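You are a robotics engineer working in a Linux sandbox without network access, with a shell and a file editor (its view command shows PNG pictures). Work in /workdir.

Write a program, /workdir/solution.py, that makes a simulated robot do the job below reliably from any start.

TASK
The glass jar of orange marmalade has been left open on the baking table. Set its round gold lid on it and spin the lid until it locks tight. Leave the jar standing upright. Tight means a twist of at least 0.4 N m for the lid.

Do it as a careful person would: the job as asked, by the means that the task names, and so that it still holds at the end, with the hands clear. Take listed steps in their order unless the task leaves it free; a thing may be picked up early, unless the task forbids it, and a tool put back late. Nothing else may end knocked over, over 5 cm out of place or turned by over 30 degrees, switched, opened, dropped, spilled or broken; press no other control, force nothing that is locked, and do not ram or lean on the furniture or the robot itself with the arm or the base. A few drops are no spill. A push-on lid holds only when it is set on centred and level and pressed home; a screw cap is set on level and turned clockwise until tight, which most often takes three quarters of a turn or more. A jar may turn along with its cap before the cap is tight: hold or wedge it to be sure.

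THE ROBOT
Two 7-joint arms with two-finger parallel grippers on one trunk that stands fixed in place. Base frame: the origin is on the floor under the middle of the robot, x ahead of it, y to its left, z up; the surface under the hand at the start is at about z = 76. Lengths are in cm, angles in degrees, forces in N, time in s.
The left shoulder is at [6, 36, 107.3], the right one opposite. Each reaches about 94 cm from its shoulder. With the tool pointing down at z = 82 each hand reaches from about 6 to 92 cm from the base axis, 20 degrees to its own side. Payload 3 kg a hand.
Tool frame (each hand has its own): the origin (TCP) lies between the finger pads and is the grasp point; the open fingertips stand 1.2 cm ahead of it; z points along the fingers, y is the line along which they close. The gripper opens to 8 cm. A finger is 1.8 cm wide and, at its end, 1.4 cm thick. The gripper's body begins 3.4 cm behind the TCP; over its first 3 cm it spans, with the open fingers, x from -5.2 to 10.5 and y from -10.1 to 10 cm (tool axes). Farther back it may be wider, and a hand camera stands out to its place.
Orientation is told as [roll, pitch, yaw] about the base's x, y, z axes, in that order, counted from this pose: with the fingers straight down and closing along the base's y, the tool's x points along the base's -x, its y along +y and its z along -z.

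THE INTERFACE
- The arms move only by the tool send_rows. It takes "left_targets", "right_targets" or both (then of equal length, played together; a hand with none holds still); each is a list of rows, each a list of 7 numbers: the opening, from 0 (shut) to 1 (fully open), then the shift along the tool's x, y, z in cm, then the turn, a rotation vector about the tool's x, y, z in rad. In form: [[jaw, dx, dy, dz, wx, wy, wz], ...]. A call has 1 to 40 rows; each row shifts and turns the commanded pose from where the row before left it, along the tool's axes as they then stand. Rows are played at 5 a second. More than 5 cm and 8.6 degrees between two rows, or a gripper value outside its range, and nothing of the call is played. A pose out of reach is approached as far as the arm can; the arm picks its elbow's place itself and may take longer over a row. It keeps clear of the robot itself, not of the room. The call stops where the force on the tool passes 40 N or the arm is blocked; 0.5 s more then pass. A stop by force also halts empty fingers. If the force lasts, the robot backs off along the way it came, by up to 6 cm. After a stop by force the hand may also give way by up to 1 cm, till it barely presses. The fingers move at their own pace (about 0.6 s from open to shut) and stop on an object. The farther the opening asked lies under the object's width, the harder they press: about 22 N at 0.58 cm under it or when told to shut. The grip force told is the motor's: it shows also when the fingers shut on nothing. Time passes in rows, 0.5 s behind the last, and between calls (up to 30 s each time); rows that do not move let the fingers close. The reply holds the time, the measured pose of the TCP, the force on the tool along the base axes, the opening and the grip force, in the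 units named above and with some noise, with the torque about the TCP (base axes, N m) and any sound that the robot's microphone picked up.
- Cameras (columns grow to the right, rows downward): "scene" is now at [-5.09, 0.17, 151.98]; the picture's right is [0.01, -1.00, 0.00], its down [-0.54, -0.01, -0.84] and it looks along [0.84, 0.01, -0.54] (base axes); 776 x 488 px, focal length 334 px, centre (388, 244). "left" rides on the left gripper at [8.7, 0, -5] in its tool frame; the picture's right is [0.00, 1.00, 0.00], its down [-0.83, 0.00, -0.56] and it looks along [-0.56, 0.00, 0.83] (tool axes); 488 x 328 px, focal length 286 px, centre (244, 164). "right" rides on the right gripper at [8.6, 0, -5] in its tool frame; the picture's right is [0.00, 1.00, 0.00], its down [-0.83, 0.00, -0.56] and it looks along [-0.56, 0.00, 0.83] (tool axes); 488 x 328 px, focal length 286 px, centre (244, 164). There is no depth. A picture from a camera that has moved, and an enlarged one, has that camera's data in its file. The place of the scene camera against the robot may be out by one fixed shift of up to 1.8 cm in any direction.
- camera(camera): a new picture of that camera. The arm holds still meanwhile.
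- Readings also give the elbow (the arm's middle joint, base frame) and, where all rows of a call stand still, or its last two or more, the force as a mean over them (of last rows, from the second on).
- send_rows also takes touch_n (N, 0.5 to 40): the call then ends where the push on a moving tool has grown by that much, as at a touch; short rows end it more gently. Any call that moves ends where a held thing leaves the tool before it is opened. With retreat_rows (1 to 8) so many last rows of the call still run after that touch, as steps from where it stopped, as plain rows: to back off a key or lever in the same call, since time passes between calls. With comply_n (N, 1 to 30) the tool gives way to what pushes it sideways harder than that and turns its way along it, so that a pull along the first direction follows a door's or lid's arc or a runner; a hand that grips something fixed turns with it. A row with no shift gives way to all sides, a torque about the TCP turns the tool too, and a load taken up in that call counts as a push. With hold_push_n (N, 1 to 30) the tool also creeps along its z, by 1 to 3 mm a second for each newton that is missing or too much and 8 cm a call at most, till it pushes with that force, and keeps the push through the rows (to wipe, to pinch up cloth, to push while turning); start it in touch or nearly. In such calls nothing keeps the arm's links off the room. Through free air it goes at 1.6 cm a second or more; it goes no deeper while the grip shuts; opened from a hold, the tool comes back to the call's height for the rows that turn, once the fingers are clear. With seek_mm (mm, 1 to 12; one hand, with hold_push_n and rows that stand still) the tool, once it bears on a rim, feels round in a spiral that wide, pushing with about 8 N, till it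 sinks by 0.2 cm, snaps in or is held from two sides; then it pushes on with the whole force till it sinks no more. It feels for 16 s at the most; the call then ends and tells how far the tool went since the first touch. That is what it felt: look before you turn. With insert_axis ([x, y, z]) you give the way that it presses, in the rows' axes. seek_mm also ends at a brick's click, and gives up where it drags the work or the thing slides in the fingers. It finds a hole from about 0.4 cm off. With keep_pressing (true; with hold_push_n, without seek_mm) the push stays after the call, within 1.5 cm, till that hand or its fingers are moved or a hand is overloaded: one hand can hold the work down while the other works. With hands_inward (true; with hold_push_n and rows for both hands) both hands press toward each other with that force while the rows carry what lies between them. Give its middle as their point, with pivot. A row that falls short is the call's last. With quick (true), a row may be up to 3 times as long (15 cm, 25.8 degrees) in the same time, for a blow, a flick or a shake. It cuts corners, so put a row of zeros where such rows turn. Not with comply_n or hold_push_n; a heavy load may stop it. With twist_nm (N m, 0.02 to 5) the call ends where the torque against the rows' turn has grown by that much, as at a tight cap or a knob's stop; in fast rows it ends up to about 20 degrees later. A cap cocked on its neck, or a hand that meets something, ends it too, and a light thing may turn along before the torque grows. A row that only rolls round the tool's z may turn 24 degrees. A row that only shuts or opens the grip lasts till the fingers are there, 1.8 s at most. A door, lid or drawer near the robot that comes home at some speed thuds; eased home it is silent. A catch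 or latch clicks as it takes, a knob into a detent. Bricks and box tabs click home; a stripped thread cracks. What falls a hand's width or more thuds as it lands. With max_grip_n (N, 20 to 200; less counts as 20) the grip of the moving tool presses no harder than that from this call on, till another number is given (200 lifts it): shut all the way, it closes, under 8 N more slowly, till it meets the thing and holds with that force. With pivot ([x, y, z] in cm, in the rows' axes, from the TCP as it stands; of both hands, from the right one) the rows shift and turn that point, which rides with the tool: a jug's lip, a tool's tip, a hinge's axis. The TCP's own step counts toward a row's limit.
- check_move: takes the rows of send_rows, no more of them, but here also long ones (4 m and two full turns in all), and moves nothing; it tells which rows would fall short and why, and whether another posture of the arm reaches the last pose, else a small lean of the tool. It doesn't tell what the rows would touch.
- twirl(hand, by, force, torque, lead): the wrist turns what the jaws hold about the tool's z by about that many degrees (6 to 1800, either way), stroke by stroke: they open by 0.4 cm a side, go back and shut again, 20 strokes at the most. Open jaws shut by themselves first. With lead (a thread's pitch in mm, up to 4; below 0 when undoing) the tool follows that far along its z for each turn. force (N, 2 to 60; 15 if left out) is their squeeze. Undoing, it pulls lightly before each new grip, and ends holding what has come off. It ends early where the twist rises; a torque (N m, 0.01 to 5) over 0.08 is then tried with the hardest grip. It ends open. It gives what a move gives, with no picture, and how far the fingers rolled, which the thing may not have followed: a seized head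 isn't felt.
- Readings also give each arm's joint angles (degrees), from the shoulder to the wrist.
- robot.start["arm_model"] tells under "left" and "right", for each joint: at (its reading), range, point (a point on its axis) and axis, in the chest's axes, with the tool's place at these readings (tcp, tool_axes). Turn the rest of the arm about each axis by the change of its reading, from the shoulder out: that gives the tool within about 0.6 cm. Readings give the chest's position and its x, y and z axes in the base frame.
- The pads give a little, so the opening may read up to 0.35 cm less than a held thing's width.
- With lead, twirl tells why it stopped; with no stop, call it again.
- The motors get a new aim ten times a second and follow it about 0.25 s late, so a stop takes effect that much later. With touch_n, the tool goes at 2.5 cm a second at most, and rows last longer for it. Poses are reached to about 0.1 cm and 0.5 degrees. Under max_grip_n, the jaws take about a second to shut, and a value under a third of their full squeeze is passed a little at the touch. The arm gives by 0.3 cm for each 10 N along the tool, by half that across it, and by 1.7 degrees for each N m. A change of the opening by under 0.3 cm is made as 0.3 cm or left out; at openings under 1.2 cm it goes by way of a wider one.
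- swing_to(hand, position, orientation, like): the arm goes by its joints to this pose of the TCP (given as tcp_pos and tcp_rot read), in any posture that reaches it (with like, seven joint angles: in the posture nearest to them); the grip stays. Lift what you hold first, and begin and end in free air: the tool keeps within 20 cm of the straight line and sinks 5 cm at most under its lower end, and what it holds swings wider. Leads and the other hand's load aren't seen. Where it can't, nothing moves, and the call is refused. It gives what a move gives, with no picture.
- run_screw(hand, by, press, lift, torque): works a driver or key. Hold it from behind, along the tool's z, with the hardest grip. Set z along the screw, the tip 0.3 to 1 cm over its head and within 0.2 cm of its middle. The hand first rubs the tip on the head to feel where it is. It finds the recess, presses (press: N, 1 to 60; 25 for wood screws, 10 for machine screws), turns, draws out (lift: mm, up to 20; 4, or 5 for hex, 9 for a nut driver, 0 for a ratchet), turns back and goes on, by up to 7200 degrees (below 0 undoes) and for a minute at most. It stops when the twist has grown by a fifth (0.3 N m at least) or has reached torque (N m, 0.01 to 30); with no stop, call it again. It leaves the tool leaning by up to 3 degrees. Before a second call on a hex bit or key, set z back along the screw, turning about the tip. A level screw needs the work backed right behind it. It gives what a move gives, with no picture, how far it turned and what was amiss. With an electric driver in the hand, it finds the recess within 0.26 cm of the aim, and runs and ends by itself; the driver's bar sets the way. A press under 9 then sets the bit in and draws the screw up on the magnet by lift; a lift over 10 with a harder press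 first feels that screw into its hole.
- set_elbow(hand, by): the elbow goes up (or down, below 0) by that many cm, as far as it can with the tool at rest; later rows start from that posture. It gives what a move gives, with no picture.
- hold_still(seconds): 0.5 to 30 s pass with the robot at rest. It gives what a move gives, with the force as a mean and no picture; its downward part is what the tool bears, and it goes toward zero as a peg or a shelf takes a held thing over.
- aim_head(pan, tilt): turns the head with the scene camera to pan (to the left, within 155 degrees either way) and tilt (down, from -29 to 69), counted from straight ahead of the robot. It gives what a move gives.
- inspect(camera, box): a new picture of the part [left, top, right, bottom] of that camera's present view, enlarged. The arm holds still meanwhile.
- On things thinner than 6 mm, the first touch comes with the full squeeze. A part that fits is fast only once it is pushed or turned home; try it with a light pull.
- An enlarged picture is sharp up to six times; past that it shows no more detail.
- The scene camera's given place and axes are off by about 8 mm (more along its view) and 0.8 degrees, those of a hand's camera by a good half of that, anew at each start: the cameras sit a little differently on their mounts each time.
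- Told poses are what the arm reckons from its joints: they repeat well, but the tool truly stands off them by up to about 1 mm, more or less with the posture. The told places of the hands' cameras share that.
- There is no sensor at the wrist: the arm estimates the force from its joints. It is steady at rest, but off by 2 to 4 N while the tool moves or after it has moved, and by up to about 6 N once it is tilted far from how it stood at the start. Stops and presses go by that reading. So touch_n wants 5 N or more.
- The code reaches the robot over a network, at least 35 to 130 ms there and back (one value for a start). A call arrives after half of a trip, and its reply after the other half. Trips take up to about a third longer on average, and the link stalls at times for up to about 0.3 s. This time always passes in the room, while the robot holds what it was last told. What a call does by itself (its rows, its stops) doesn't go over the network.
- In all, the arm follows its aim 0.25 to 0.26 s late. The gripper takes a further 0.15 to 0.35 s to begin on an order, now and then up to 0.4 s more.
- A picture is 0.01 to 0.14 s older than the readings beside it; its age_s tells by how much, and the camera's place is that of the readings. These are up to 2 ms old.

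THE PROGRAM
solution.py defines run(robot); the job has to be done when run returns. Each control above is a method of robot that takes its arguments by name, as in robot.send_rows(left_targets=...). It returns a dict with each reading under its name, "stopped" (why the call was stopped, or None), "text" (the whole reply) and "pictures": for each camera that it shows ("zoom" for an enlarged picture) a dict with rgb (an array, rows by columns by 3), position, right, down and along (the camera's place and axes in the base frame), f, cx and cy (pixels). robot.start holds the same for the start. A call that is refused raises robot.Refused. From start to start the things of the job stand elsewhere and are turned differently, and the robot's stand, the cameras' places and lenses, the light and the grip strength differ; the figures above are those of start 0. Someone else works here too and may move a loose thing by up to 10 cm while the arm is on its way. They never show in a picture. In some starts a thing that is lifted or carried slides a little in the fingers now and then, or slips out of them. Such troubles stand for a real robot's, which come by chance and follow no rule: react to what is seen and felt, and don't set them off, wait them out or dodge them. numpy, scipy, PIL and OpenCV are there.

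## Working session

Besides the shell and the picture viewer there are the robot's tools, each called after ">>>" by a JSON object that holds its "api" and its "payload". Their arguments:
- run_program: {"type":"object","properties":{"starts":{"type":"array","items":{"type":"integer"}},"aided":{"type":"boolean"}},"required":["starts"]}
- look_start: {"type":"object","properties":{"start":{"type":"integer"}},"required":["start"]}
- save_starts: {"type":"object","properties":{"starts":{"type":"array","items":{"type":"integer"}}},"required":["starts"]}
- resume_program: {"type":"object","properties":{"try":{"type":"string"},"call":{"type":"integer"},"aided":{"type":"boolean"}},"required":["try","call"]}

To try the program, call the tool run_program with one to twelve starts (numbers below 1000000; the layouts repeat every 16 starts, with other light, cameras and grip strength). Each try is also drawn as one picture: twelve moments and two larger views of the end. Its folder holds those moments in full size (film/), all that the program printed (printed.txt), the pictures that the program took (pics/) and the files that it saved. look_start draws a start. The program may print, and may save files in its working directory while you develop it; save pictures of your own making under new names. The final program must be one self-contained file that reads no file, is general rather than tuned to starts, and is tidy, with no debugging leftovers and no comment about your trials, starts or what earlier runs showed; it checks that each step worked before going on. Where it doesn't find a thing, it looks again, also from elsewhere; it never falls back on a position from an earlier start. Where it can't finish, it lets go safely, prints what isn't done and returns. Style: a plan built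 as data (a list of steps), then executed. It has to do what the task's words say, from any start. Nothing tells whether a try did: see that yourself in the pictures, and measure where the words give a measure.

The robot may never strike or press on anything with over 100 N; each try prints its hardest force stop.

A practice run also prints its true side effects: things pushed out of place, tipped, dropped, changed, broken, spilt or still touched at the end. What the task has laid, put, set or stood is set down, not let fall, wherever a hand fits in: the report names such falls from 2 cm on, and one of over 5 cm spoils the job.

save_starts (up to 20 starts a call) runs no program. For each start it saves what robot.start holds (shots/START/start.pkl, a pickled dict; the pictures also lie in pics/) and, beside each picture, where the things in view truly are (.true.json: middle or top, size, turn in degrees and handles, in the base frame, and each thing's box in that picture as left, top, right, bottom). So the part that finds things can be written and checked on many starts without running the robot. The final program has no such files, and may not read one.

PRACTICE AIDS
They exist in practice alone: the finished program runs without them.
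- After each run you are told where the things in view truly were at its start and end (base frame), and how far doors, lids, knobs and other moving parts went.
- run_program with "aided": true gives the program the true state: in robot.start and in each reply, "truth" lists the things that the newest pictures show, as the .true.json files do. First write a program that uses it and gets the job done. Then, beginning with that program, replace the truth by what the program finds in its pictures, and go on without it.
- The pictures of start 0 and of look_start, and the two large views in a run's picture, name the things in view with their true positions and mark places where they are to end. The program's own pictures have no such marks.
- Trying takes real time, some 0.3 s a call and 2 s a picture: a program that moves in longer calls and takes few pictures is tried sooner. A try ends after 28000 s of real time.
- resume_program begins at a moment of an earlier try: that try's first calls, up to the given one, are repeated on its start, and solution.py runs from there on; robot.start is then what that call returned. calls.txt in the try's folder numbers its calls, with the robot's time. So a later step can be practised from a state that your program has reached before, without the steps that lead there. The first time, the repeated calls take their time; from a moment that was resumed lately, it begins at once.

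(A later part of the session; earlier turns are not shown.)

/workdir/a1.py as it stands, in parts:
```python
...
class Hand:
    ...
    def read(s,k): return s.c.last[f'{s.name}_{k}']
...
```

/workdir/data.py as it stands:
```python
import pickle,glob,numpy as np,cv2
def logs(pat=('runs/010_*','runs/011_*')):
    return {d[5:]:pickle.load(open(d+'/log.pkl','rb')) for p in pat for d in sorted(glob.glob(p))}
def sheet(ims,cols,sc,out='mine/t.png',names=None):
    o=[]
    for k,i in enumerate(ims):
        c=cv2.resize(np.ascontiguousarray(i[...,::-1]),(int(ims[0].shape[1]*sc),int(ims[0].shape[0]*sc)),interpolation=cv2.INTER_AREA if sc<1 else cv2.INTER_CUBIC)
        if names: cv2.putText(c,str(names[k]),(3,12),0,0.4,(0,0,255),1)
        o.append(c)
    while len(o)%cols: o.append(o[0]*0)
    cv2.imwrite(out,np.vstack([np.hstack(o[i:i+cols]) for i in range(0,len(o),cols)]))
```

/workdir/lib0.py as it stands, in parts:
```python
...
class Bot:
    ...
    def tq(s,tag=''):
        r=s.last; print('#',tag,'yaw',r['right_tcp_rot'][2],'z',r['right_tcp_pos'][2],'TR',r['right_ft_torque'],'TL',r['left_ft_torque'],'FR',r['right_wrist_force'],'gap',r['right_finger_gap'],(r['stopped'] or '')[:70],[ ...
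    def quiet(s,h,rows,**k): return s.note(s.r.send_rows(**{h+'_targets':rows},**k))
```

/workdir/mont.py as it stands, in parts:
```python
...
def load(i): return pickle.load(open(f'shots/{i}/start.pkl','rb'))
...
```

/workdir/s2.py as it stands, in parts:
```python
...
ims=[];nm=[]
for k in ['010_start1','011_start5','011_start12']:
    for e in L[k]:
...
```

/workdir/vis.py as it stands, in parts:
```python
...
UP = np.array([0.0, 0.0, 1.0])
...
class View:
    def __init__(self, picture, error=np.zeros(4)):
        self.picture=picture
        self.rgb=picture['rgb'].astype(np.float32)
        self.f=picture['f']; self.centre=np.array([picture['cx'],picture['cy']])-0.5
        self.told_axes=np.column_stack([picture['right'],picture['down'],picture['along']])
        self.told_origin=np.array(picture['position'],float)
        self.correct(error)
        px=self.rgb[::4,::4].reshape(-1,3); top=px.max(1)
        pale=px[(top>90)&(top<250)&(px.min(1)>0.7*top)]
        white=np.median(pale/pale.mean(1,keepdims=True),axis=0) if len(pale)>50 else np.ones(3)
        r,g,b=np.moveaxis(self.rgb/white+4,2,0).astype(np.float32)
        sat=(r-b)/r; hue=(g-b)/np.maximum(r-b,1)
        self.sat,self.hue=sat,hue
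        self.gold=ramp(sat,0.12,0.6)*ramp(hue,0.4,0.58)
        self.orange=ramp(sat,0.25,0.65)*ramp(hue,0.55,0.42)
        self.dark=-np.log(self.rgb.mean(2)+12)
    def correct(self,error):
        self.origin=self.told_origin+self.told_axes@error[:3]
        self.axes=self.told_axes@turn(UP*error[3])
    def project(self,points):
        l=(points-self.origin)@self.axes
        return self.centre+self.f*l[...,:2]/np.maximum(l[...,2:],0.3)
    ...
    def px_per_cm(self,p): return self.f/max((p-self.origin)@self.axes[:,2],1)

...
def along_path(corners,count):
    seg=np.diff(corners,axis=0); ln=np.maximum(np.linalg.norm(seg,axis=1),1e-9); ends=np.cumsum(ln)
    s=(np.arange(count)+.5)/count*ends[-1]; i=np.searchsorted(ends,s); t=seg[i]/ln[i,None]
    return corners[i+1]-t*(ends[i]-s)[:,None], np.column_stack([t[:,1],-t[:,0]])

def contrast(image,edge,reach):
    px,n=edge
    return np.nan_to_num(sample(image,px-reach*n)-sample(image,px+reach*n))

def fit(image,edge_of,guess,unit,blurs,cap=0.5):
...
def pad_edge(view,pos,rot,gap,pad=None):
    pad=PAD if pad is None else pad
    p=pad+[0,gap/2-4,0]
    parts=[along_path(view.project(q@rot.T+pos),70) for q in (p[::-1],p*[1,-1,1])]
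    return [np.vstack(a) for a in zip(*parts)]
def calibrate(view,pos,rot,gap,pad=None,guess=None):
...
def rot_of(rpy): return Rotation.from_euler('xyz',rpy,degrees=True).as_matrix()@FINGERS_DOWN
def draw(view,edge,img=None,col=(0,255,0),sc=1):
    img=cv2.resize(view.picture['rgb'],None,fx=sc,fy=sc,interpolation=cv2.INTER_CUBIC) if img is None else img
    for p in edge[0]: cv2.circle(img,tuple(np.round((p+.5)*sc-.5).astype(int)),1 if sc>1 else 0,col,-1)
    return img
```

```bash
cd /workdir && cat >> vis.py <<'E'

RING=np.array([[np.cos(a),np.sin(a),0] for a in np.linspace(0,2*np.pi,90,endpoint=False)])
def solid(profile): return np.vstack([r*RING+h*UP for r,h in profile])
def outline(view,points,count=160):
    hull=cv2.convexHull(view.project(points).astype(np.float32))[:,0].astype(float)
    return along_path(np.vstack([hull,hull[:1]]),count)
E
cat > s3.py <<'E'
from data import *; from vis import *
import time
L=logs()
prof=[(3.05,-0.7),(3.05,0.4),(2.95,0.6),(2.75,0.7)]
ims=[]
for k,es in L.items():
    out=[]
    for e in es:
        if e['tag'] in('survey','lid1','lid2','lidheld') and e['cam']=='right':
            v=View(e['pic']); P=np.array(e['known']['lid']['centre']); S=solid(prof)
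            u=1/v.px_per_cm(P)
            ed=lambda d:outline(v,S+P+v.axes@d)
            x,s=fit(v.gold,ed,[0,0,0],[u,u,4*u],(10,5,2.5,1.2))
            tool=rot_of(e['rep']['right_tcp_rot'])
            out.append('%s %s %.2f'%(e['tag'][-3:],np.round(-x,2),s))
            if k in('010_start1','011_start5','011_start12','011_start7') and e['tag']!='survey':
                c=v.project(P+v.axes@x).astype(int); im=draw(v,ed(x),sc=3); im=np.pad(im,((300,300),(300,300),(0,0))); ims.append(im[c[1]*3+50:c[1]*3+550,c[0]*3+20:c[0]*3+580])
    print(k,' | '.join(out))
sheet(ims,3,0.8)
E
time python s3.py
```

```text
010_start1 vey [-0.05 -0.54 -3.73] 0.81 | id1 [ 0.45  0.65 -1.51] 0.58 | id2 [ 0.29  0.05 -0.24] 0.74 | eld [ 0.32  0.01 -0.04] 0.55
010_start2 vey [-0.33  0.17 -2.14] 0.81 | id1 [-0.22  1.06 -1.25] 0.54 | id2 [-0.15  0.27  0.15] 0.76 | eld [-0.13  0.17  0.32] 0.51
010_start6 vey [-0.04 -0.78 -2.14] 0.78 | id1 [ 0.19  0.45 -0.54] 0.54 | id2 [ 0.09 -0.11  0.85] 0.72 | eld [ 0.04 -0.13  1.16] 0.42
011_start0 vey [ 0.01 -0.44 -2.72] 0.81 | id1 [ 0.08  0.58 -2.46] 0.66 | id2 [ 0.2   0.14 -0.78] 0.78 | eld [ 0.16  0.18 -0.55] 0.67
011_start11 vey [-0.39 -0.28 -1.97] 0.82 | id1 [ 0.17  0.03 -0.55] 0.63 | id2 [ 0.16 -0.06 -0.31] 0.75 | eld [ 0.13 -0.05 -0.13] 0.55
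011_start12 vey [-0.79  0.11 -3.5 ] 0.84 | id1 [-0.26  0.23 -2.21] 0.64 | id2 [-0.34  0.09 -1.72] 0.76 | eld [-0.27  0.11 -1.47] 0.74
011_start13 vey [-0.77 -0.11 -2.82] 0.82 | id1 [-0.19  0.85 -1.91] 0.49 | id2 [-0.11 -0.06 -0.53] 0.75 | eld [-0.11  0.01 -0.42] 0.57
011_start14 vey [-0.4   0.52 -1.47] 0.83 | id1 [ 0.08  1.08 -0.96] 0.57 | id2 [0.03 0.51 0.41] 0.75 | eld [-0.01  0.51  0.6 ] 0.54
011_start15 vey [-0.56 -1.15 -1.02] 0.84 | id1 [-0.19 -0.43 -0.2 ] 0.64 | id2 [-0.11 -0.42  0.65] 0.77 | eld [-0.09 -0.39  0.81] 0.43
011_start3 vey [-0.8   0.24 -1.4 ] 0.82 | id1 [-0.18  1.09 -1.05] 0.55 | id2 [-0.09  0.45  0.07] 0.76 | eld [-0.04  0.38  0.23] 0.57
011_start4 vey [-0.68 -0.81 -1.73] 0.80 | id1 [-0.31  0.23 -0.66] 0.57 | id2 [-0.34 -0.29  0.83] 0.73 | eld [-0.32 -0.29  1.07] 0.40
011_start5 vey [-0.61 -0.12 -2.65] 0.79 | id1 [-0.49  0.78 -1.52] 0.56 | id2 [-0.47  0.06 -0.15] 0.76 | eld [-0.38  0.03  0.08] 0.49
011_start7 vey [-0.6   0.31 -3.23] 0.78 | id1 [ 0.22  1.22 -1.99] 0.48 | id2 [ 0.12  0.36 -0.6 ] 0.74 | eld [ 0.1   0.32 -0.47] 0.68
011_start8 vey [-0.32 -0.08 -1.69] 0.83 | id1 [ 0.08  0.44 -1.25] 0.60 | id2 [ 0.09 -0.05 -0.24] 0.77 | eld [ 0.07 -0.1  -0.01] 0.54
011_start9 vey [ 0.35 -0.3  -4.15] 0.79 | id1 [ 0.72  0.55 -2.43] 0.46 | id2 [ 0.69 -0.12 -1.06] 0.73 | eld [ 0.69 -0.17 -0.87] 0.60
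real	0m4.150s
user	0m3.355s
sys	0m0.624s
```

View /workdir/mine/t.png

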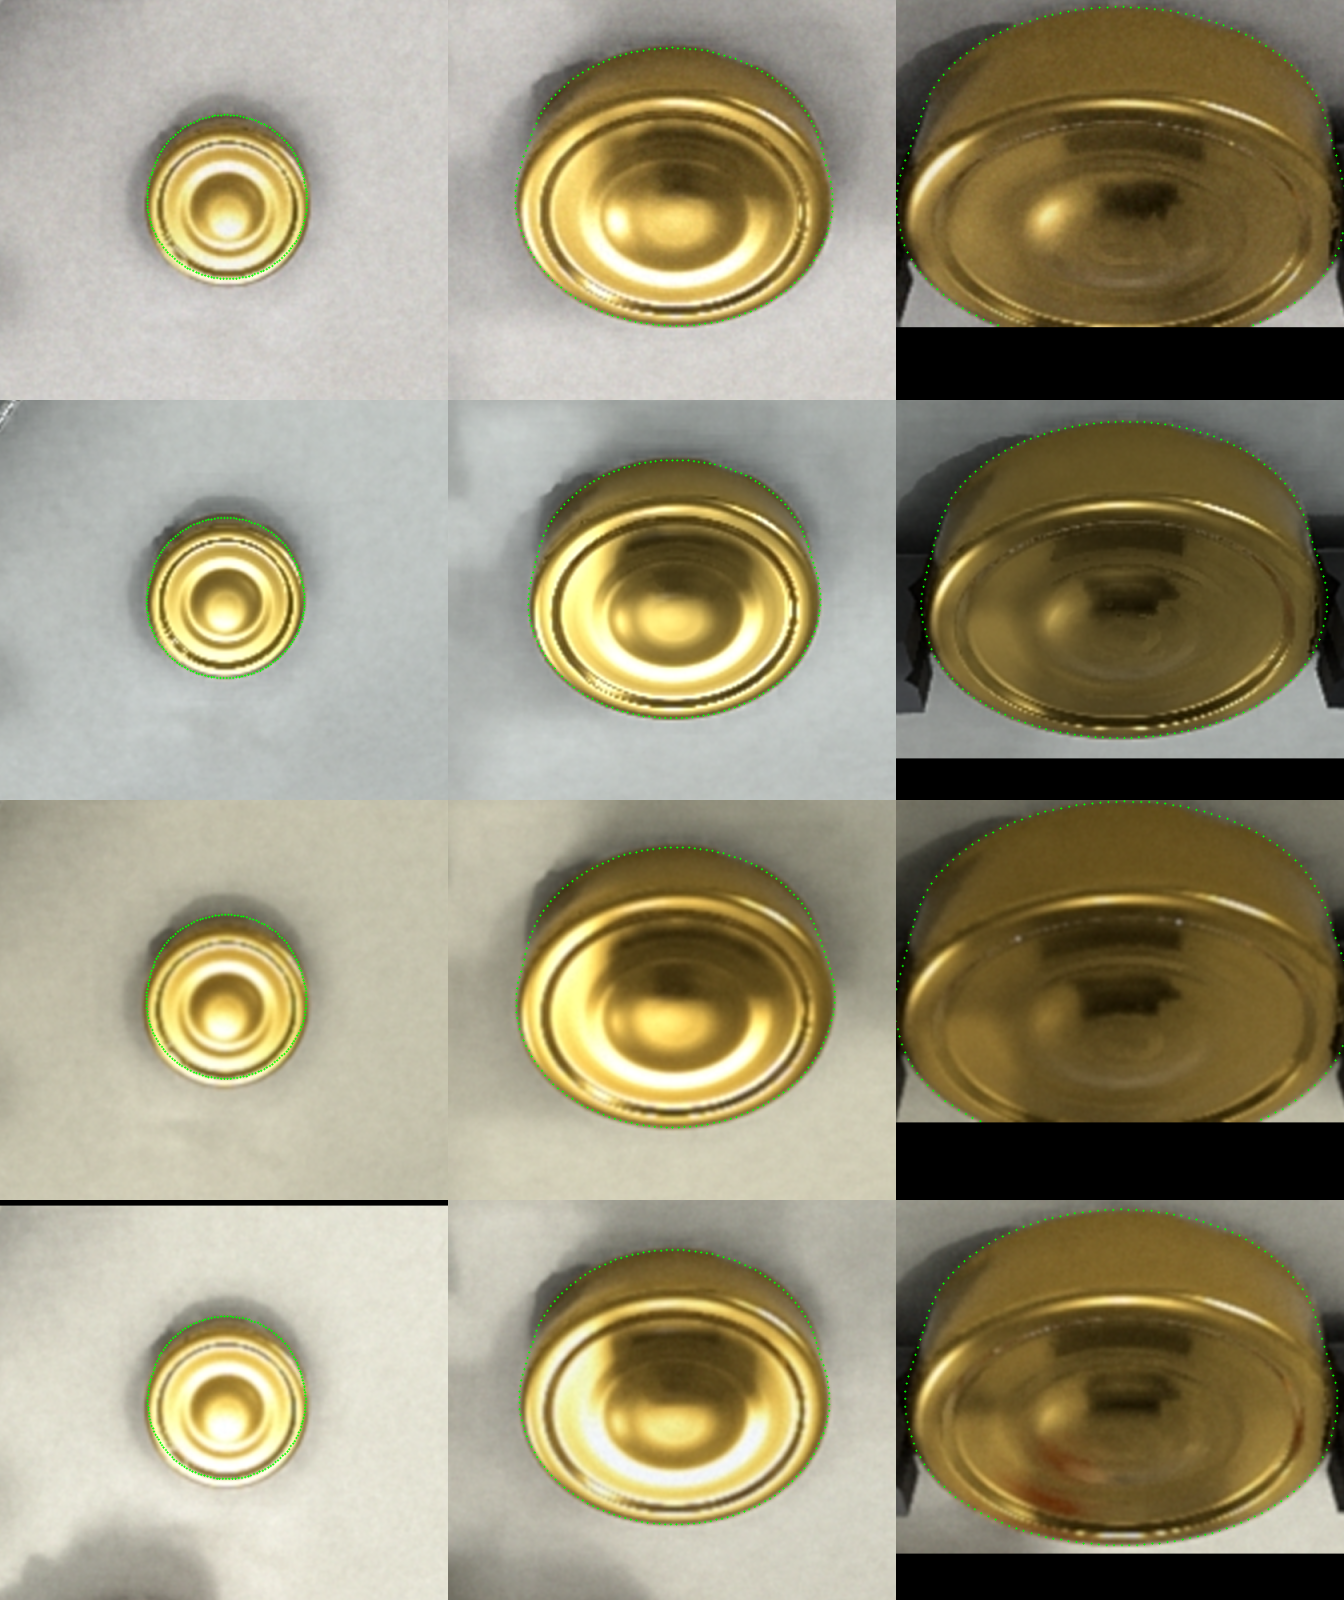

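```bash
cd /workdir && python - <<'E'
s=open('vis.py').read()
s=s.replace("        self.dark=-np.log","        level=np.median(pale) if len(pale)>50 else 150\n        self.warm=(r-b)/level; self.yellow=(g-b-0.3*(r-b))/level; self.red=(0.7*(r-b)-(g-b))/level\n        self.dark=-np.log")
open('vis.py','w').write(s)
E
cat > s3.py <<'E'
from data import *; from vis import *
import time,sys
L=logs()
for cue,cap,prof in [('warm',.5,[(3.05,-0.7),(3.05,0.4),(2.95,0.6),(2.75,0.7)]),('warm',.25,[(3.05,-0.7),(3.05,0.4),(2.95,0.6),(2.75,0.7)]),('yellow',.15,[(3.05,-0.7),(3.05,0.4),(2.95,0.6),(2.75,0.7)]),('warm',.25,[(3.0,-0.7),(3.0,0.4),(2.92,0.6),(2.75,0.7)])]:
  res=[]
  for k,es in L.items():
    out={}
    for e in es:
        if e['tag'] in('survey','lid1','lid2','lidheld') and e['cam']=='right':
            v=View(e['pic']); P=np.array(e['known']['lid']['centre']); S=solid(prof)
            u=1/v.px_per_cm(P)
            ed=lambda d:outline(v,S+P+v.axes@d)
            x,s=fit(v.gold,ed,[0,0,0],[u,u,4*u],(10,5))
            x,s=fit(getattr(v,cue),ed,x,[u,u,4*u],(3,1.5),cap)
            out[e['tag']]=np.r_[-x,s]
    res.append([out[t]-np.r_[out['lid2'][:3],0]*(t!='lid2') for t in ('survey','lid1','lid2','lidheld')])
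  res=np.array(res); print(cue,cap,prof); print(np.c_[res.mean(0),res.std(0)].round(2))
E
time python s3.py
```

```text
warm 0.5 [(3.05, -0.7), (3.05, 0.4), (2.95, 0.6), (2.75, 0.7)]
[[-0.33 -0.24 -1.85  0.54  0.18  0.24  0.37  0.03]
 [ 0.02  0.16 -0.95  0.43  0.07  0.08  0.29  0.05]
 [-0.    0.06 -0.17  0.47  0.28  0.25  0.69  0.02]
 [ 0.   -0.04  0.09  0.32  0.04  0.04  0.11  0.06]]
warm 0.25 [(3.05, -0.7), (3.05, 0.4), (2.95, 0.6), (2.75, 0.7)]
[[-0.33 -0.25 -1.86  0.83  0.18  0.24  0.39  0.03]
 [ 0.03  0.15 -0.99  0.69  0.07  0.08  0.31  0.06]
 [-0.    0.07 -0.17  0.74  0.28  0.25  0.69  0.01]
 [ 0.   -0.05  0.07  0.53  0.04  0.04  0.1   0.09]]
yellow 0.15 [(3.05, -0.7), (3.05, 0.4), (2.95, 0.6), (2.75, 0.7)]
[[-0.42 -0.29 -2.31  0.68  0.21  0.25  0.46  0.03]
 [ 0.03  0.28 -1.34  0.62  0.07  0.09  0.27  0.06]
 [-0.01  0.07 -0.22  0.59  0.28  0.25  0.7   0.02]
 [ 0.   -0.05  0.11  0.39  0.04  0.04  0.11  0.07]]
warm 0.25 [(3.0, -0.7), (3.0, 0.4), (2.92, 0.6), (2.75, 0.7)]
[[-0.22 -0.21 -1.42  0.83  0.15  0.23  0.38  0.03]
 [ 0.02  0.03 -0.75  0.69  0.07  0.08  0.31  0.06]
 [-0.    0.09  0.01  0.74  0.28  0.25  0.68  0.01]
 [ 0.   -0.02  0.01  0.53  0.04  0.04  0.09  0.09]]
real	0m9.504s
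user	0m9.442s
sys	0m0.195s
```

```bash
cd /workdir && cat > s4.py <<'E'
from data import *; from vis import *
L=logs(('runs/011_*','runs/012*'))
ims=[]
for k,tag,cam,box in(('011_start5','survey','right',50),('011_start5','lid2','right',90),('011_start5','jarheld','left',40),('011_start5','jar1','left',30),('011_start5','hover','left',0),('011_start5','closed','left',0)):
    e=[e for e in L[k] if e['tag']==tag and e['cam']==cam][0]
    v=View(e['pic']); P=np.array(e['known']['lid']['centre']); c=v.project(P).astype(int)
    if box: im=np.pad(e['pic']['rgb'],((100,100),(100,100),(0,0)))[100+c[1]-box*2//3:100+c[1]+box*2//3,100+c[0]-box:100+c[0]+box]
    else: im=e['pic']['rgb']
    ims.append(cv2.resize(im,(780,520),interpolation=cv2.INTER_CUBIC))
sheet(ims,2,1)
E
python s4.py
```

```text
(no output)
```

View /workdir/mine/t.png

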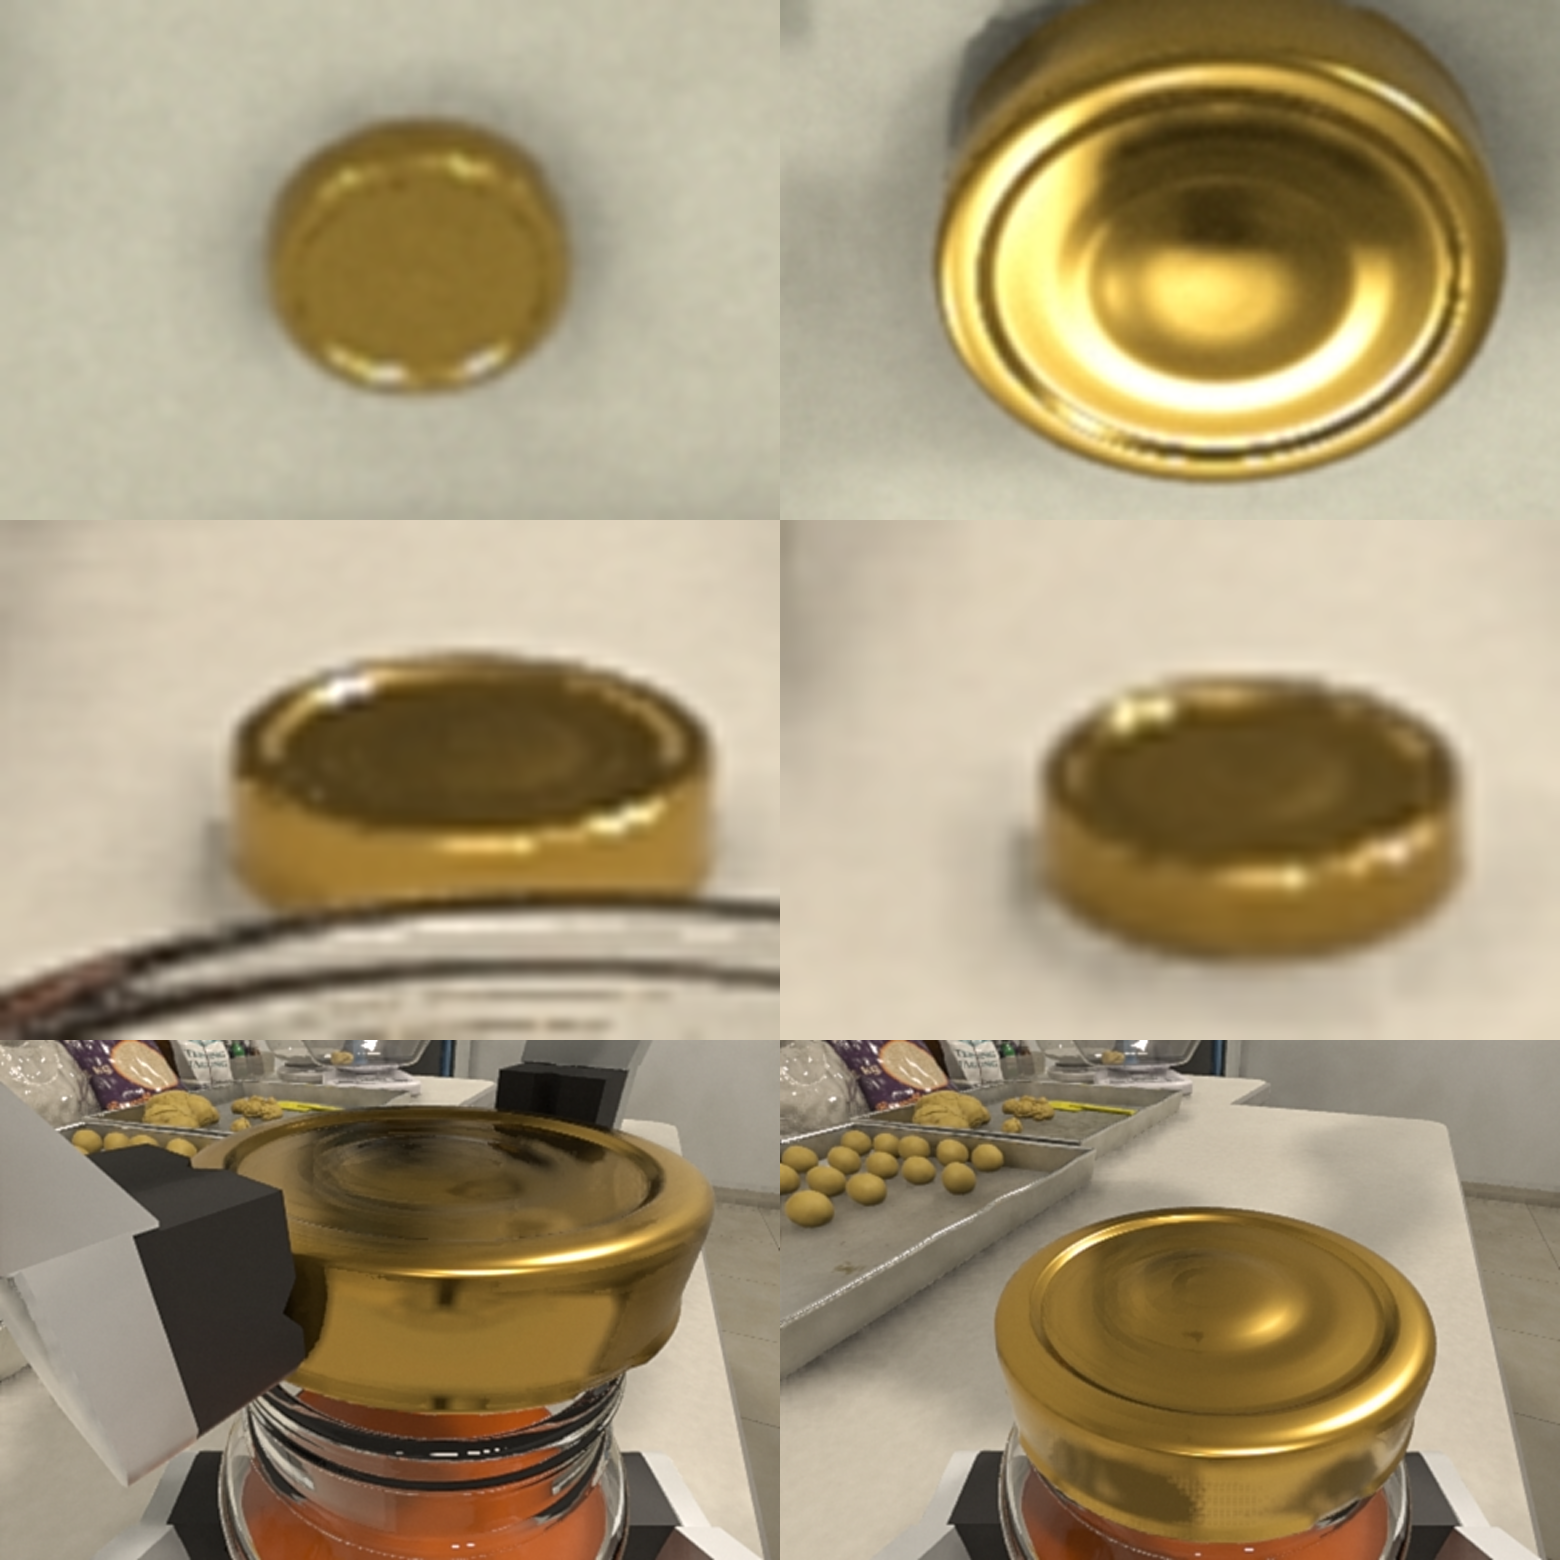

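```bash
cd /workdir && cat > s5.py <<'E'
from data import *; from vis import *
L=logs()
items=[]
for k,es in L.items():
    for e in es:
        if (e['tag'],e['cam']) in(('closed','left'),('lid2','right'),('lidup','right')) and len(items)<24:
            v=View(e['pic']); P=np.array(e['known']['lid']['centre']); items.append([k,e['tag'],v,P,np.zeros(3),cv2.GaussianBlur(v.warm if e['tag']!='closed' else v.yellow*2,(0,0),1)])
def prof(q):
    rb,hb,rs,rad,top=q
    return [(rb-.08,-0.7),(rb,-0.7+hb)]+[(rs-rad+rad*np.cos(a),top-rad+rad*np.sin(a)) for a in np.radians([0,25,50,75])]
q=np.array([3.05,0.08,2.97,0.25,0.7])
for it in range(4):
    S=solid(prof(q))
    for I in items:
        k,t,v,P,x,soft=I; u=1/v.px_per_cm(P); ed=lambda d:outline(v,S+P+v.axes@d)
        if it==0: x,s=fit(v.gold,ed,x,[u,u,3*u],(16,8,4))
        I[4],s=fit(v.warm if t!='closed' else v.yellow*2,ed,x,[u,u,3*u],(3,1.5),.3)
    def cost(d):
        S=solid(prof(q+np.r_[d[0],0,d[1:]]))
        return -np.mean([np.tanh(contrast(soft,outline(v,S+P+v.axes@x),1.5)/.3).mean() for k,t,v,P,x,soft in items])
    r=minimize(cost,np.zeros(4),method='Nelder-Mead',options=dict(initial_simplex=np.vstack([np.zeros(4),np.eye(4)*.03]),xatol=.003,fatol=1e-4)); q=q+np.r_[r.x[0],0,r.x[1:]]
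    print(q.round(3),r.fun)
S=solid(prof(q))
sheet([draw(v,outline(v,S+P+v.axes@x),sc=2) for k,t,v,P,x,soft in items[:6]],2,.8)
E
time python s5.py
```

```text
[3.051 0.08  2.956 0.221 0.704] -0.5439539551734924
[3.048 0.08  2.938 0.008 0.617] -0.5486325621604919
[3.048 0.08  2.938 0.008 0.617] -0.5500469207763672
[3.048 0.08  2.934 0.008 0.625] -0.5501368641853333
real	0m4.103s
user	0m3.880s
sys	0m0.418s
```

View /workdir/mine/t.png

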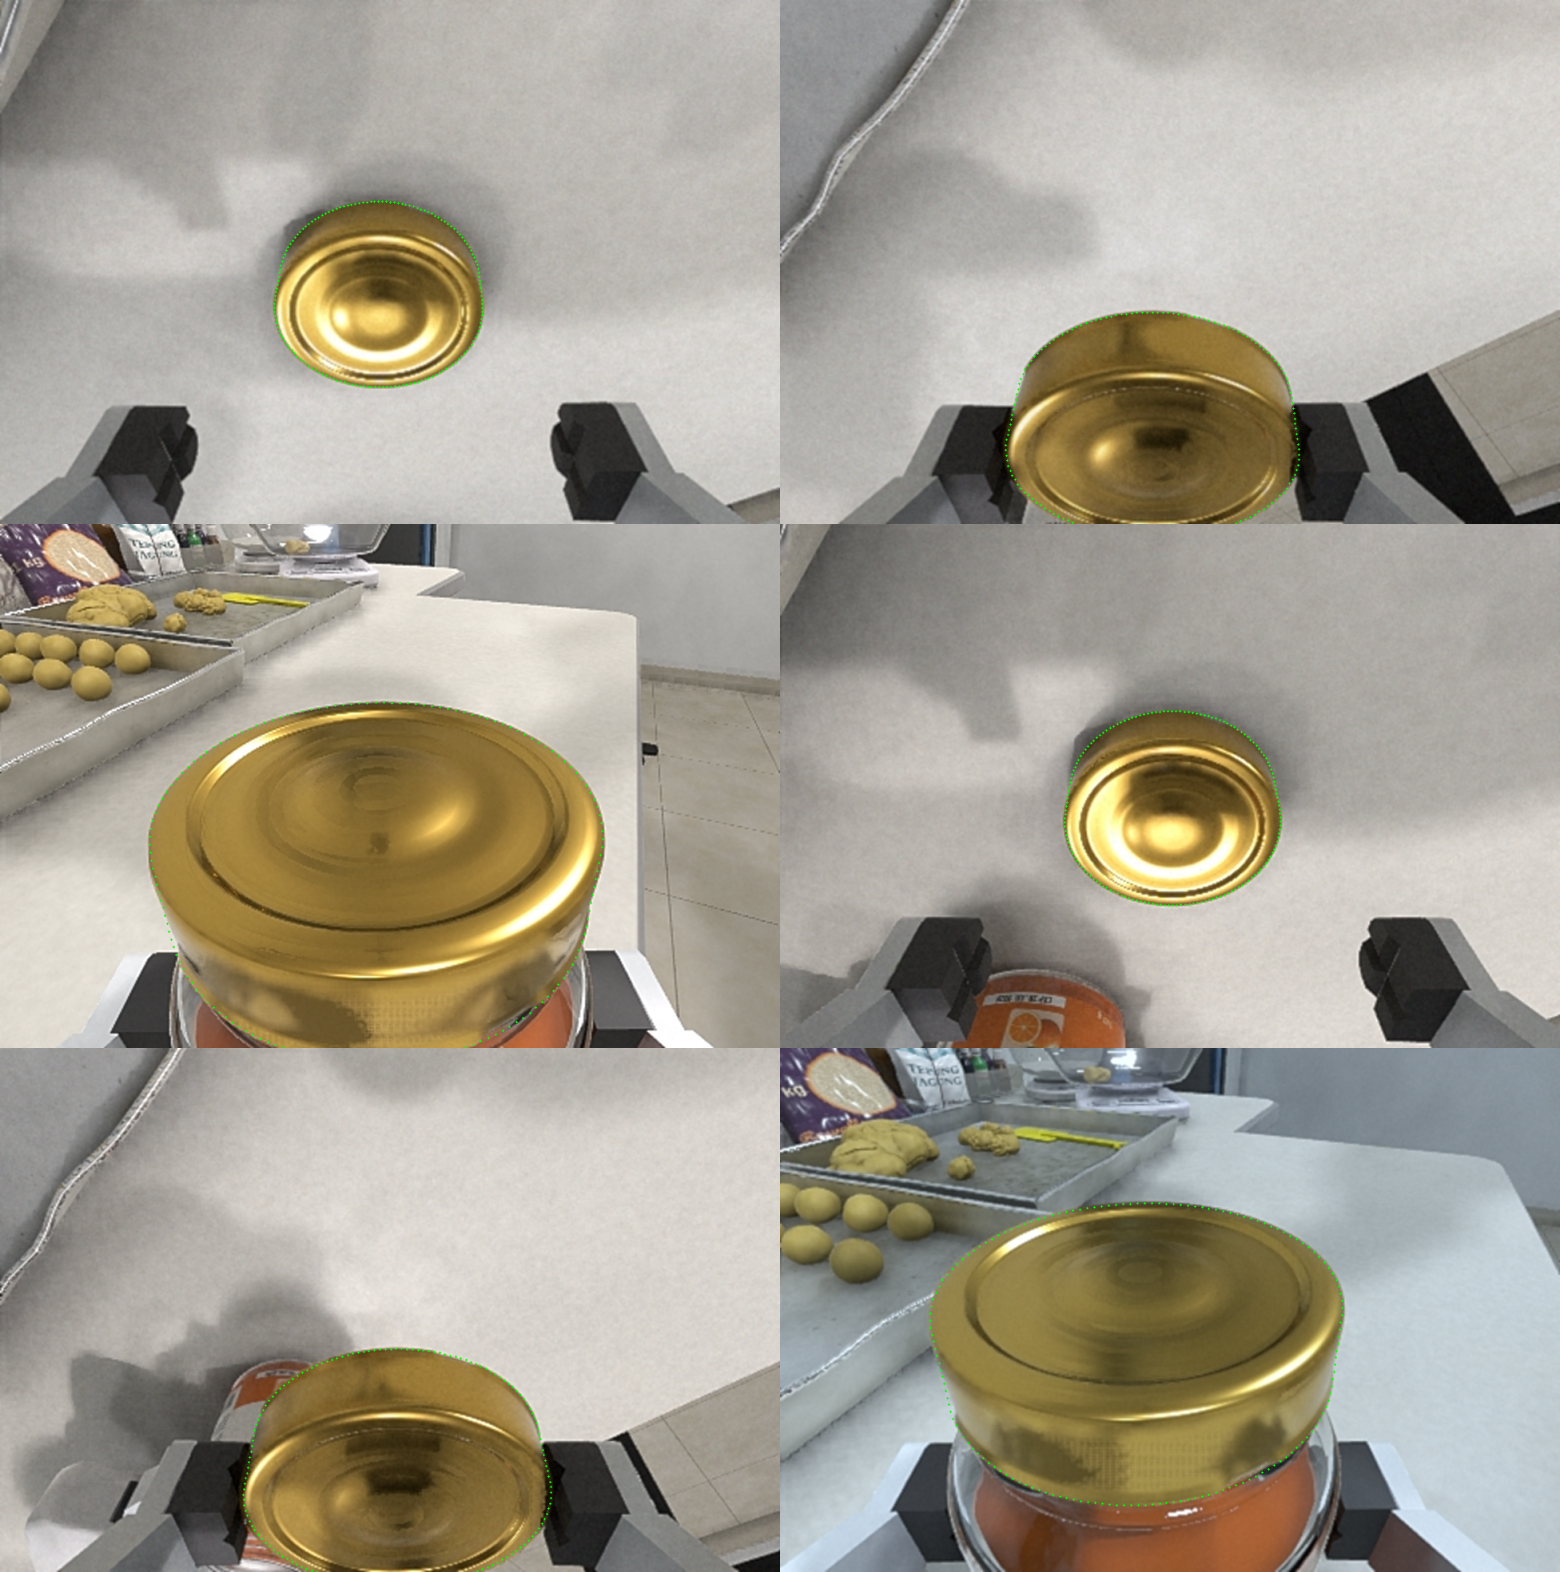

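```bash
cd /workdir && cat > s6.py <<'E'
from data import *; from vis import *
L=logs()
S=solid([(3.0,-0.68),(2.96,0.5),(2.8,0.68)])
E={}
for k,es in L.items():
    out={}
    for e in es:
        if e['tag'] in('lid2','lidheld','lidup') and e['cam']=='right':
            v=View(e['pic']); P=np.array(e['known']['lid']['centre'])
            u=1/v.px_per_cm(P)
            ed=lambda d:outline(v,S+P+v.axes@d)
            x,s=fit(v.gold,ed,[0,0,0],[u,u,4*u],(10,5))
            x,s=fit(v.warm,ed,x,[u,u,4*u],(3,1.5),.3)
            out[e['tag']]=-x
    E[k]=(out['lid2']+out['lidheld'])/2
    print(k,*[x.round(2) for x in out.values()])
pickle.dump(E,open('mine/E.pkl','wb'))
ims=[]
for k in list(L)[:8]:
    e=[e for e in L[k] if e['tag']=='lid2'][-1]; v=View(e['pic'],np.r_[E[k],0]); r=e['rep']
    im=draw(v,pad_edge(v,np.array(r['right_tcp_pos']),rot_of(r['right_tcp_rot']),r['right_finger_gap']),sc=4)
    ims+= [im[880:,160:660],im[880:,1290:1790]]
sheet(ims,4,.8)
E
time python s6.py
```

```text
010_start1 [0.28 0.08 0.03] [0.3  0.07 0.06] [ 0.29  0.08 -0.02]
010_start2 [-0.16  0.3   0.39] [-0.13  0.23  0.39] [-0.19  0.21  0.32]
010_start6 [ 0.08 -0.07  1.11] [ 0.03 -0.08  1.04] [-0.01 -0.1   1.01]
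011_start0 [ 0.19  0.16 -0.47] [ 0.15  0.23 -0.43] [ 0.17  0.25 -0.47]
011_start11 [ 0.15 -0.02 -0.05] [ 0.11  0.01 -0.09] [ 0.1   0.03 -0.11]
011_start12 [-0.34  0.13 -1.45] [-0.27  0.15 -1.38] [-0.35  0.15 -1.41]
011_start13 [-0.11 -0.03 -0.25] [-0.13  0.05 -0.36] [-0.11 -0.03 -0.47]
011_start14 [0.02 0.53 0.66] [-0.02  0.56  0.68] [0.03 0.55 0.67]
011_start15 [-0.12 -0.37  0.87] [-0.1  -0.34  0.68] [-0.09 -0.41  0.67]
011_start3 [-0.09  0.48  0.32] [-0.05  0.42  0.29] [-0.01  0.48  0.23]
011_start4 [-0.35 -0.25  1.07] [-0.34 -0.24  0.91] [-0.32 -0.23  0.86]
011_start5 [-0.47  0.1   0.12] [-0.38  0.09  0.16] [-0.41  0.06  0.12]
011_start7 [ 0.12  0.38 -0.33] [ 0.08  0.37 -0.37] [ 0.08  0.35 -0.44]
011_start8 [ 0.08 -0.01  0.01] [ 0.07 -0.05  0.05] [0.11 0.   0.02]
011_start9 [ 0.67 -0.09 -0.77] [ 0.68 -0.13 -0.77] [ 0.65 -0.19 -0.88]
real	0m2.711s
user	0m2.639s
sys	0m0.282s
```

View /workdir/mine/t.png

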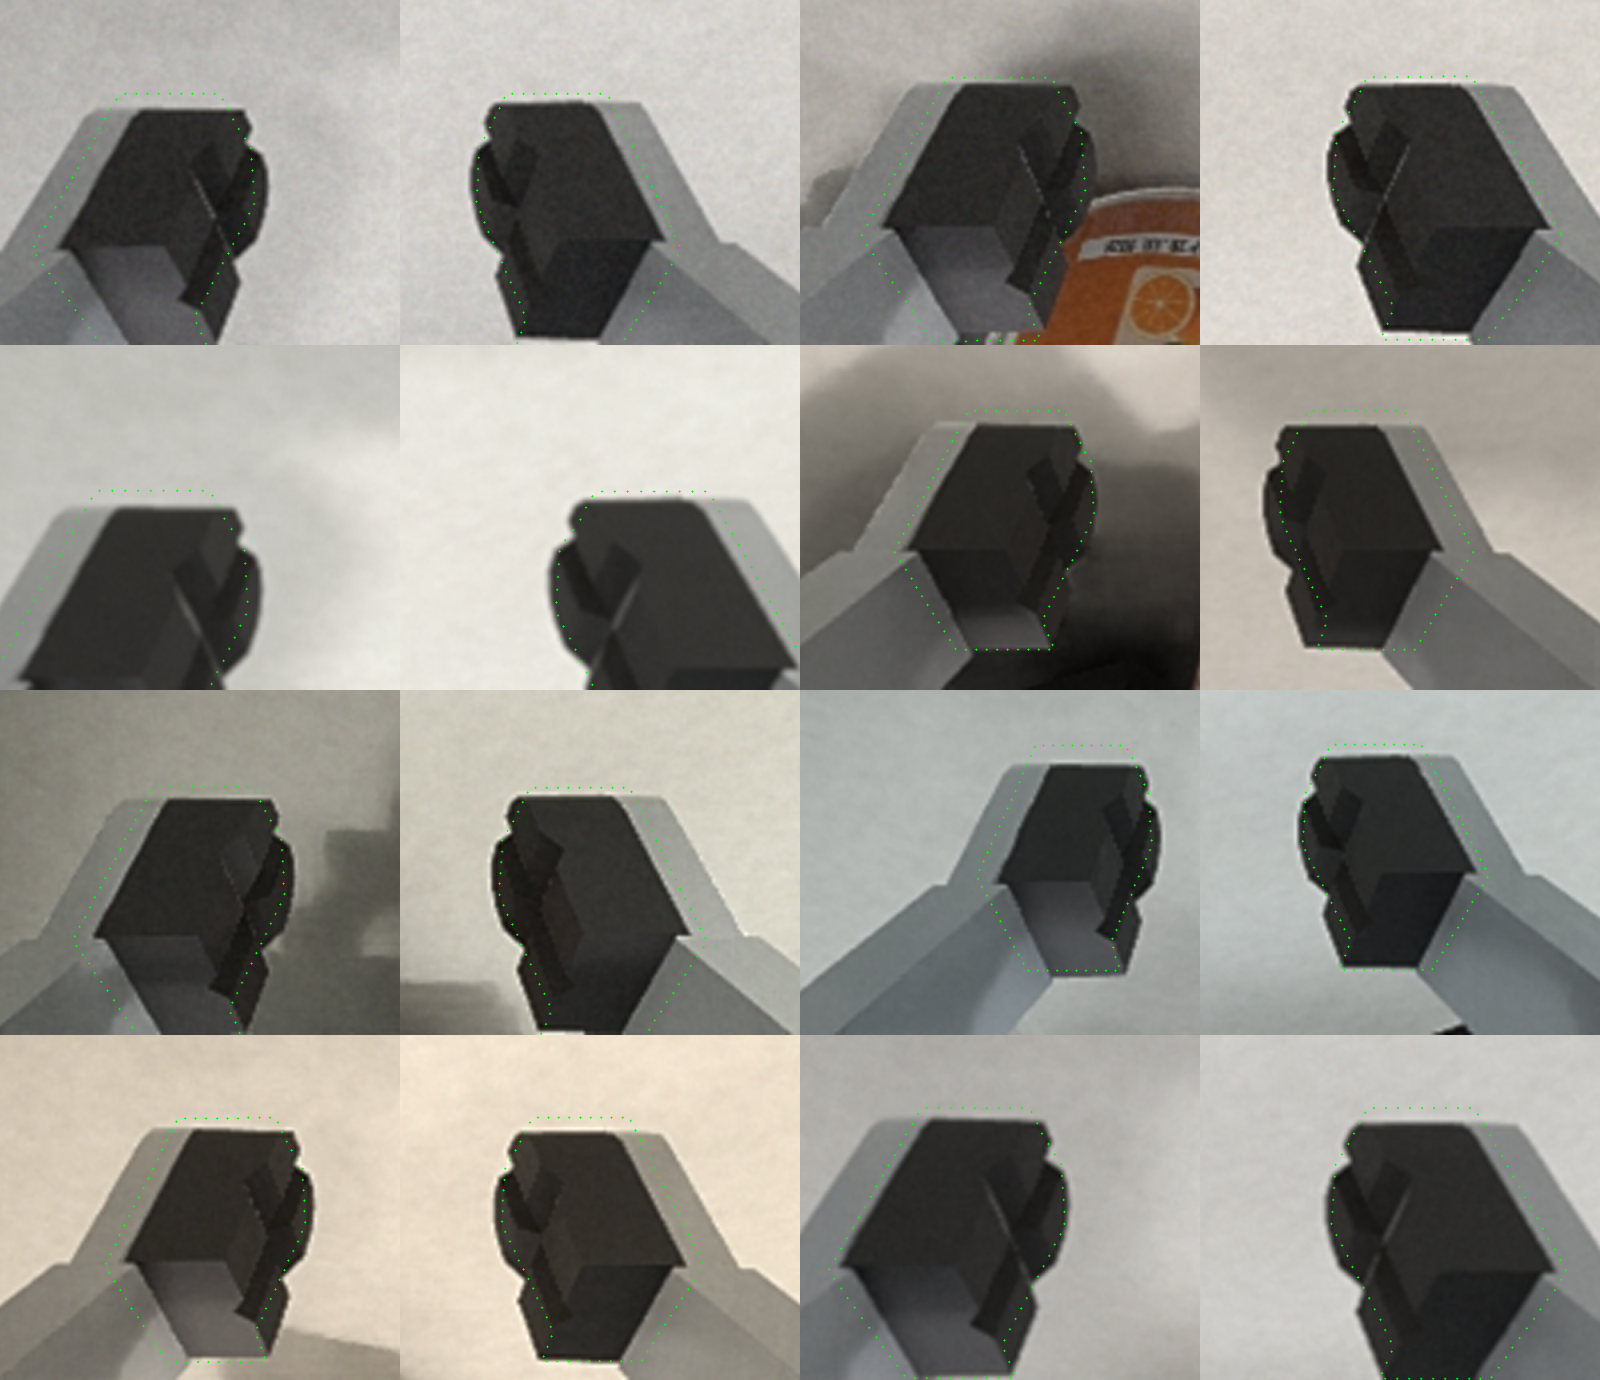

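```bash
cd /workdir && cat > s7.py <<'E'
from data import *; from vis import *
import vis
L=logs(); E=pickle.load(open('mine/E.pkl','rb'))
pad=np.array([[0.82,5.0,-0.5],[0.82,5.0,1.1],[0.82,4.02,1.1],[0.5,4.0,1.1],[0.35,4.05,1.0],[0.1,3.93,1.15],[-0.4,3.97,1.1],[-0.8,4.05,0.7],[-0.8,4.15,0.35],[-0.8,4.0,0.15],[-0.8,4.0,-0.5]])
items=[]
for k in L:
    e=[e for e in L[k] if e['tag']=='lid2'][-1]; v=View(e['pic'],np.r_[E[k],0]); r=e['rep']
    items.append([v,np.array(r['right_tcp_pos']),rot_of(r['right_tcp_rot']),r['right_finger_gap'],np.r_[E[k],0],cv2.GaussianBlur(v.dark,(0,0),1)])
E0=np.array([i[4] for i in items])
print([i[3] for i in items])
down=np.array([-.83,0,-.56])
def score(p,reach): return np.mean([np.tanh(contrast(soft,pad_edge(v,pos,rot,8,p),reach)/.6).mean() for v,pos,rot,gap,e,soft in items])
for it in range(5):
    for I in items: I[4],s=calibrate(I[0],I[1],I[2],8,pad,guess=I[4]) if it else (I[4],0)
    d=np.array([i[4] for i in items])-E0; m=np.median(d,0); m[3]=0; m[0]=0
    for I in items: I[4]=I[4]-m; I[0].correct(I[4])
    print('resid',m.round(2),(d-m).std(0).round(3))
    for step in (0.04,0.02,0.01):
      for rep in range(2):
        for i in range(len(pad)):
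            for ax in (down,np.array([0,1.,0])):
                c=[pad+np.outer(np.arange(len(pad))==i,ax*step*sg) for sg in(0,1,-1)]
                if i in(0,len(pad)-1) and ax[1]==0: continue
                pad=max(c,key=lambda p:score(p,1.5))
    print(score(pad,1.5))
print(pad.round(2).tolist()); np.save('mine/pad.npy',pad)
ims=[]
for v,pos,rot,gap,e,soft in items[:8]:
    im=draw(v,pad_edge(v,pos,rot,8,pad),sc=4); ims+= [im[880:,160:660],im[880:,1290:1790]]
sheet(ims,4,.8)
E
time python s7.py
```

```text
[7.99, 8.01, 7.99, 8.0, 8.0, 8.0, 7.99, 8.0, 8.01, 8.01, 8.0, 8.0, 7.99, 7.99, 7.99]
resid [0. 0. 0. 0.] [0. 0. 0. 0.]
0.69752353
resid [ 0.    0.01 -0.06  0.  ] [0.033 0.035 0.053 0.005]
0.8321612
resid [ 0.    0.02 -0.02  0.  ] [0.033 0.034 0.052 0.005]
0.833847
resid [ 0.    0.02 -0.03  0.  ] [0.032 0.035 0.053 0.005]
0.8331581
resid [ 0.    0.02 -0.03  0.  ] [0.033 0.035 0.055 0.006]
0.83299917
[[0.82, 4.98, -0.5], [0.79, 4.98, 1.08], [0.79, 3.94, 1.08], [0.52, 3.9, 1.11], [0.33, 3.93, 0.99], [-0.02, 3.87, 1.07], [-0.57, 3.92, 0.99], [-0.88, 4.01, 0.64], [-0.79, 4.12, 0.36], [-0.82, 4.0, 0.13], [-0.8, 3.96, -0.5]]
real	0m5.830s
user	0m5.641s
sys	0m0.346s
```

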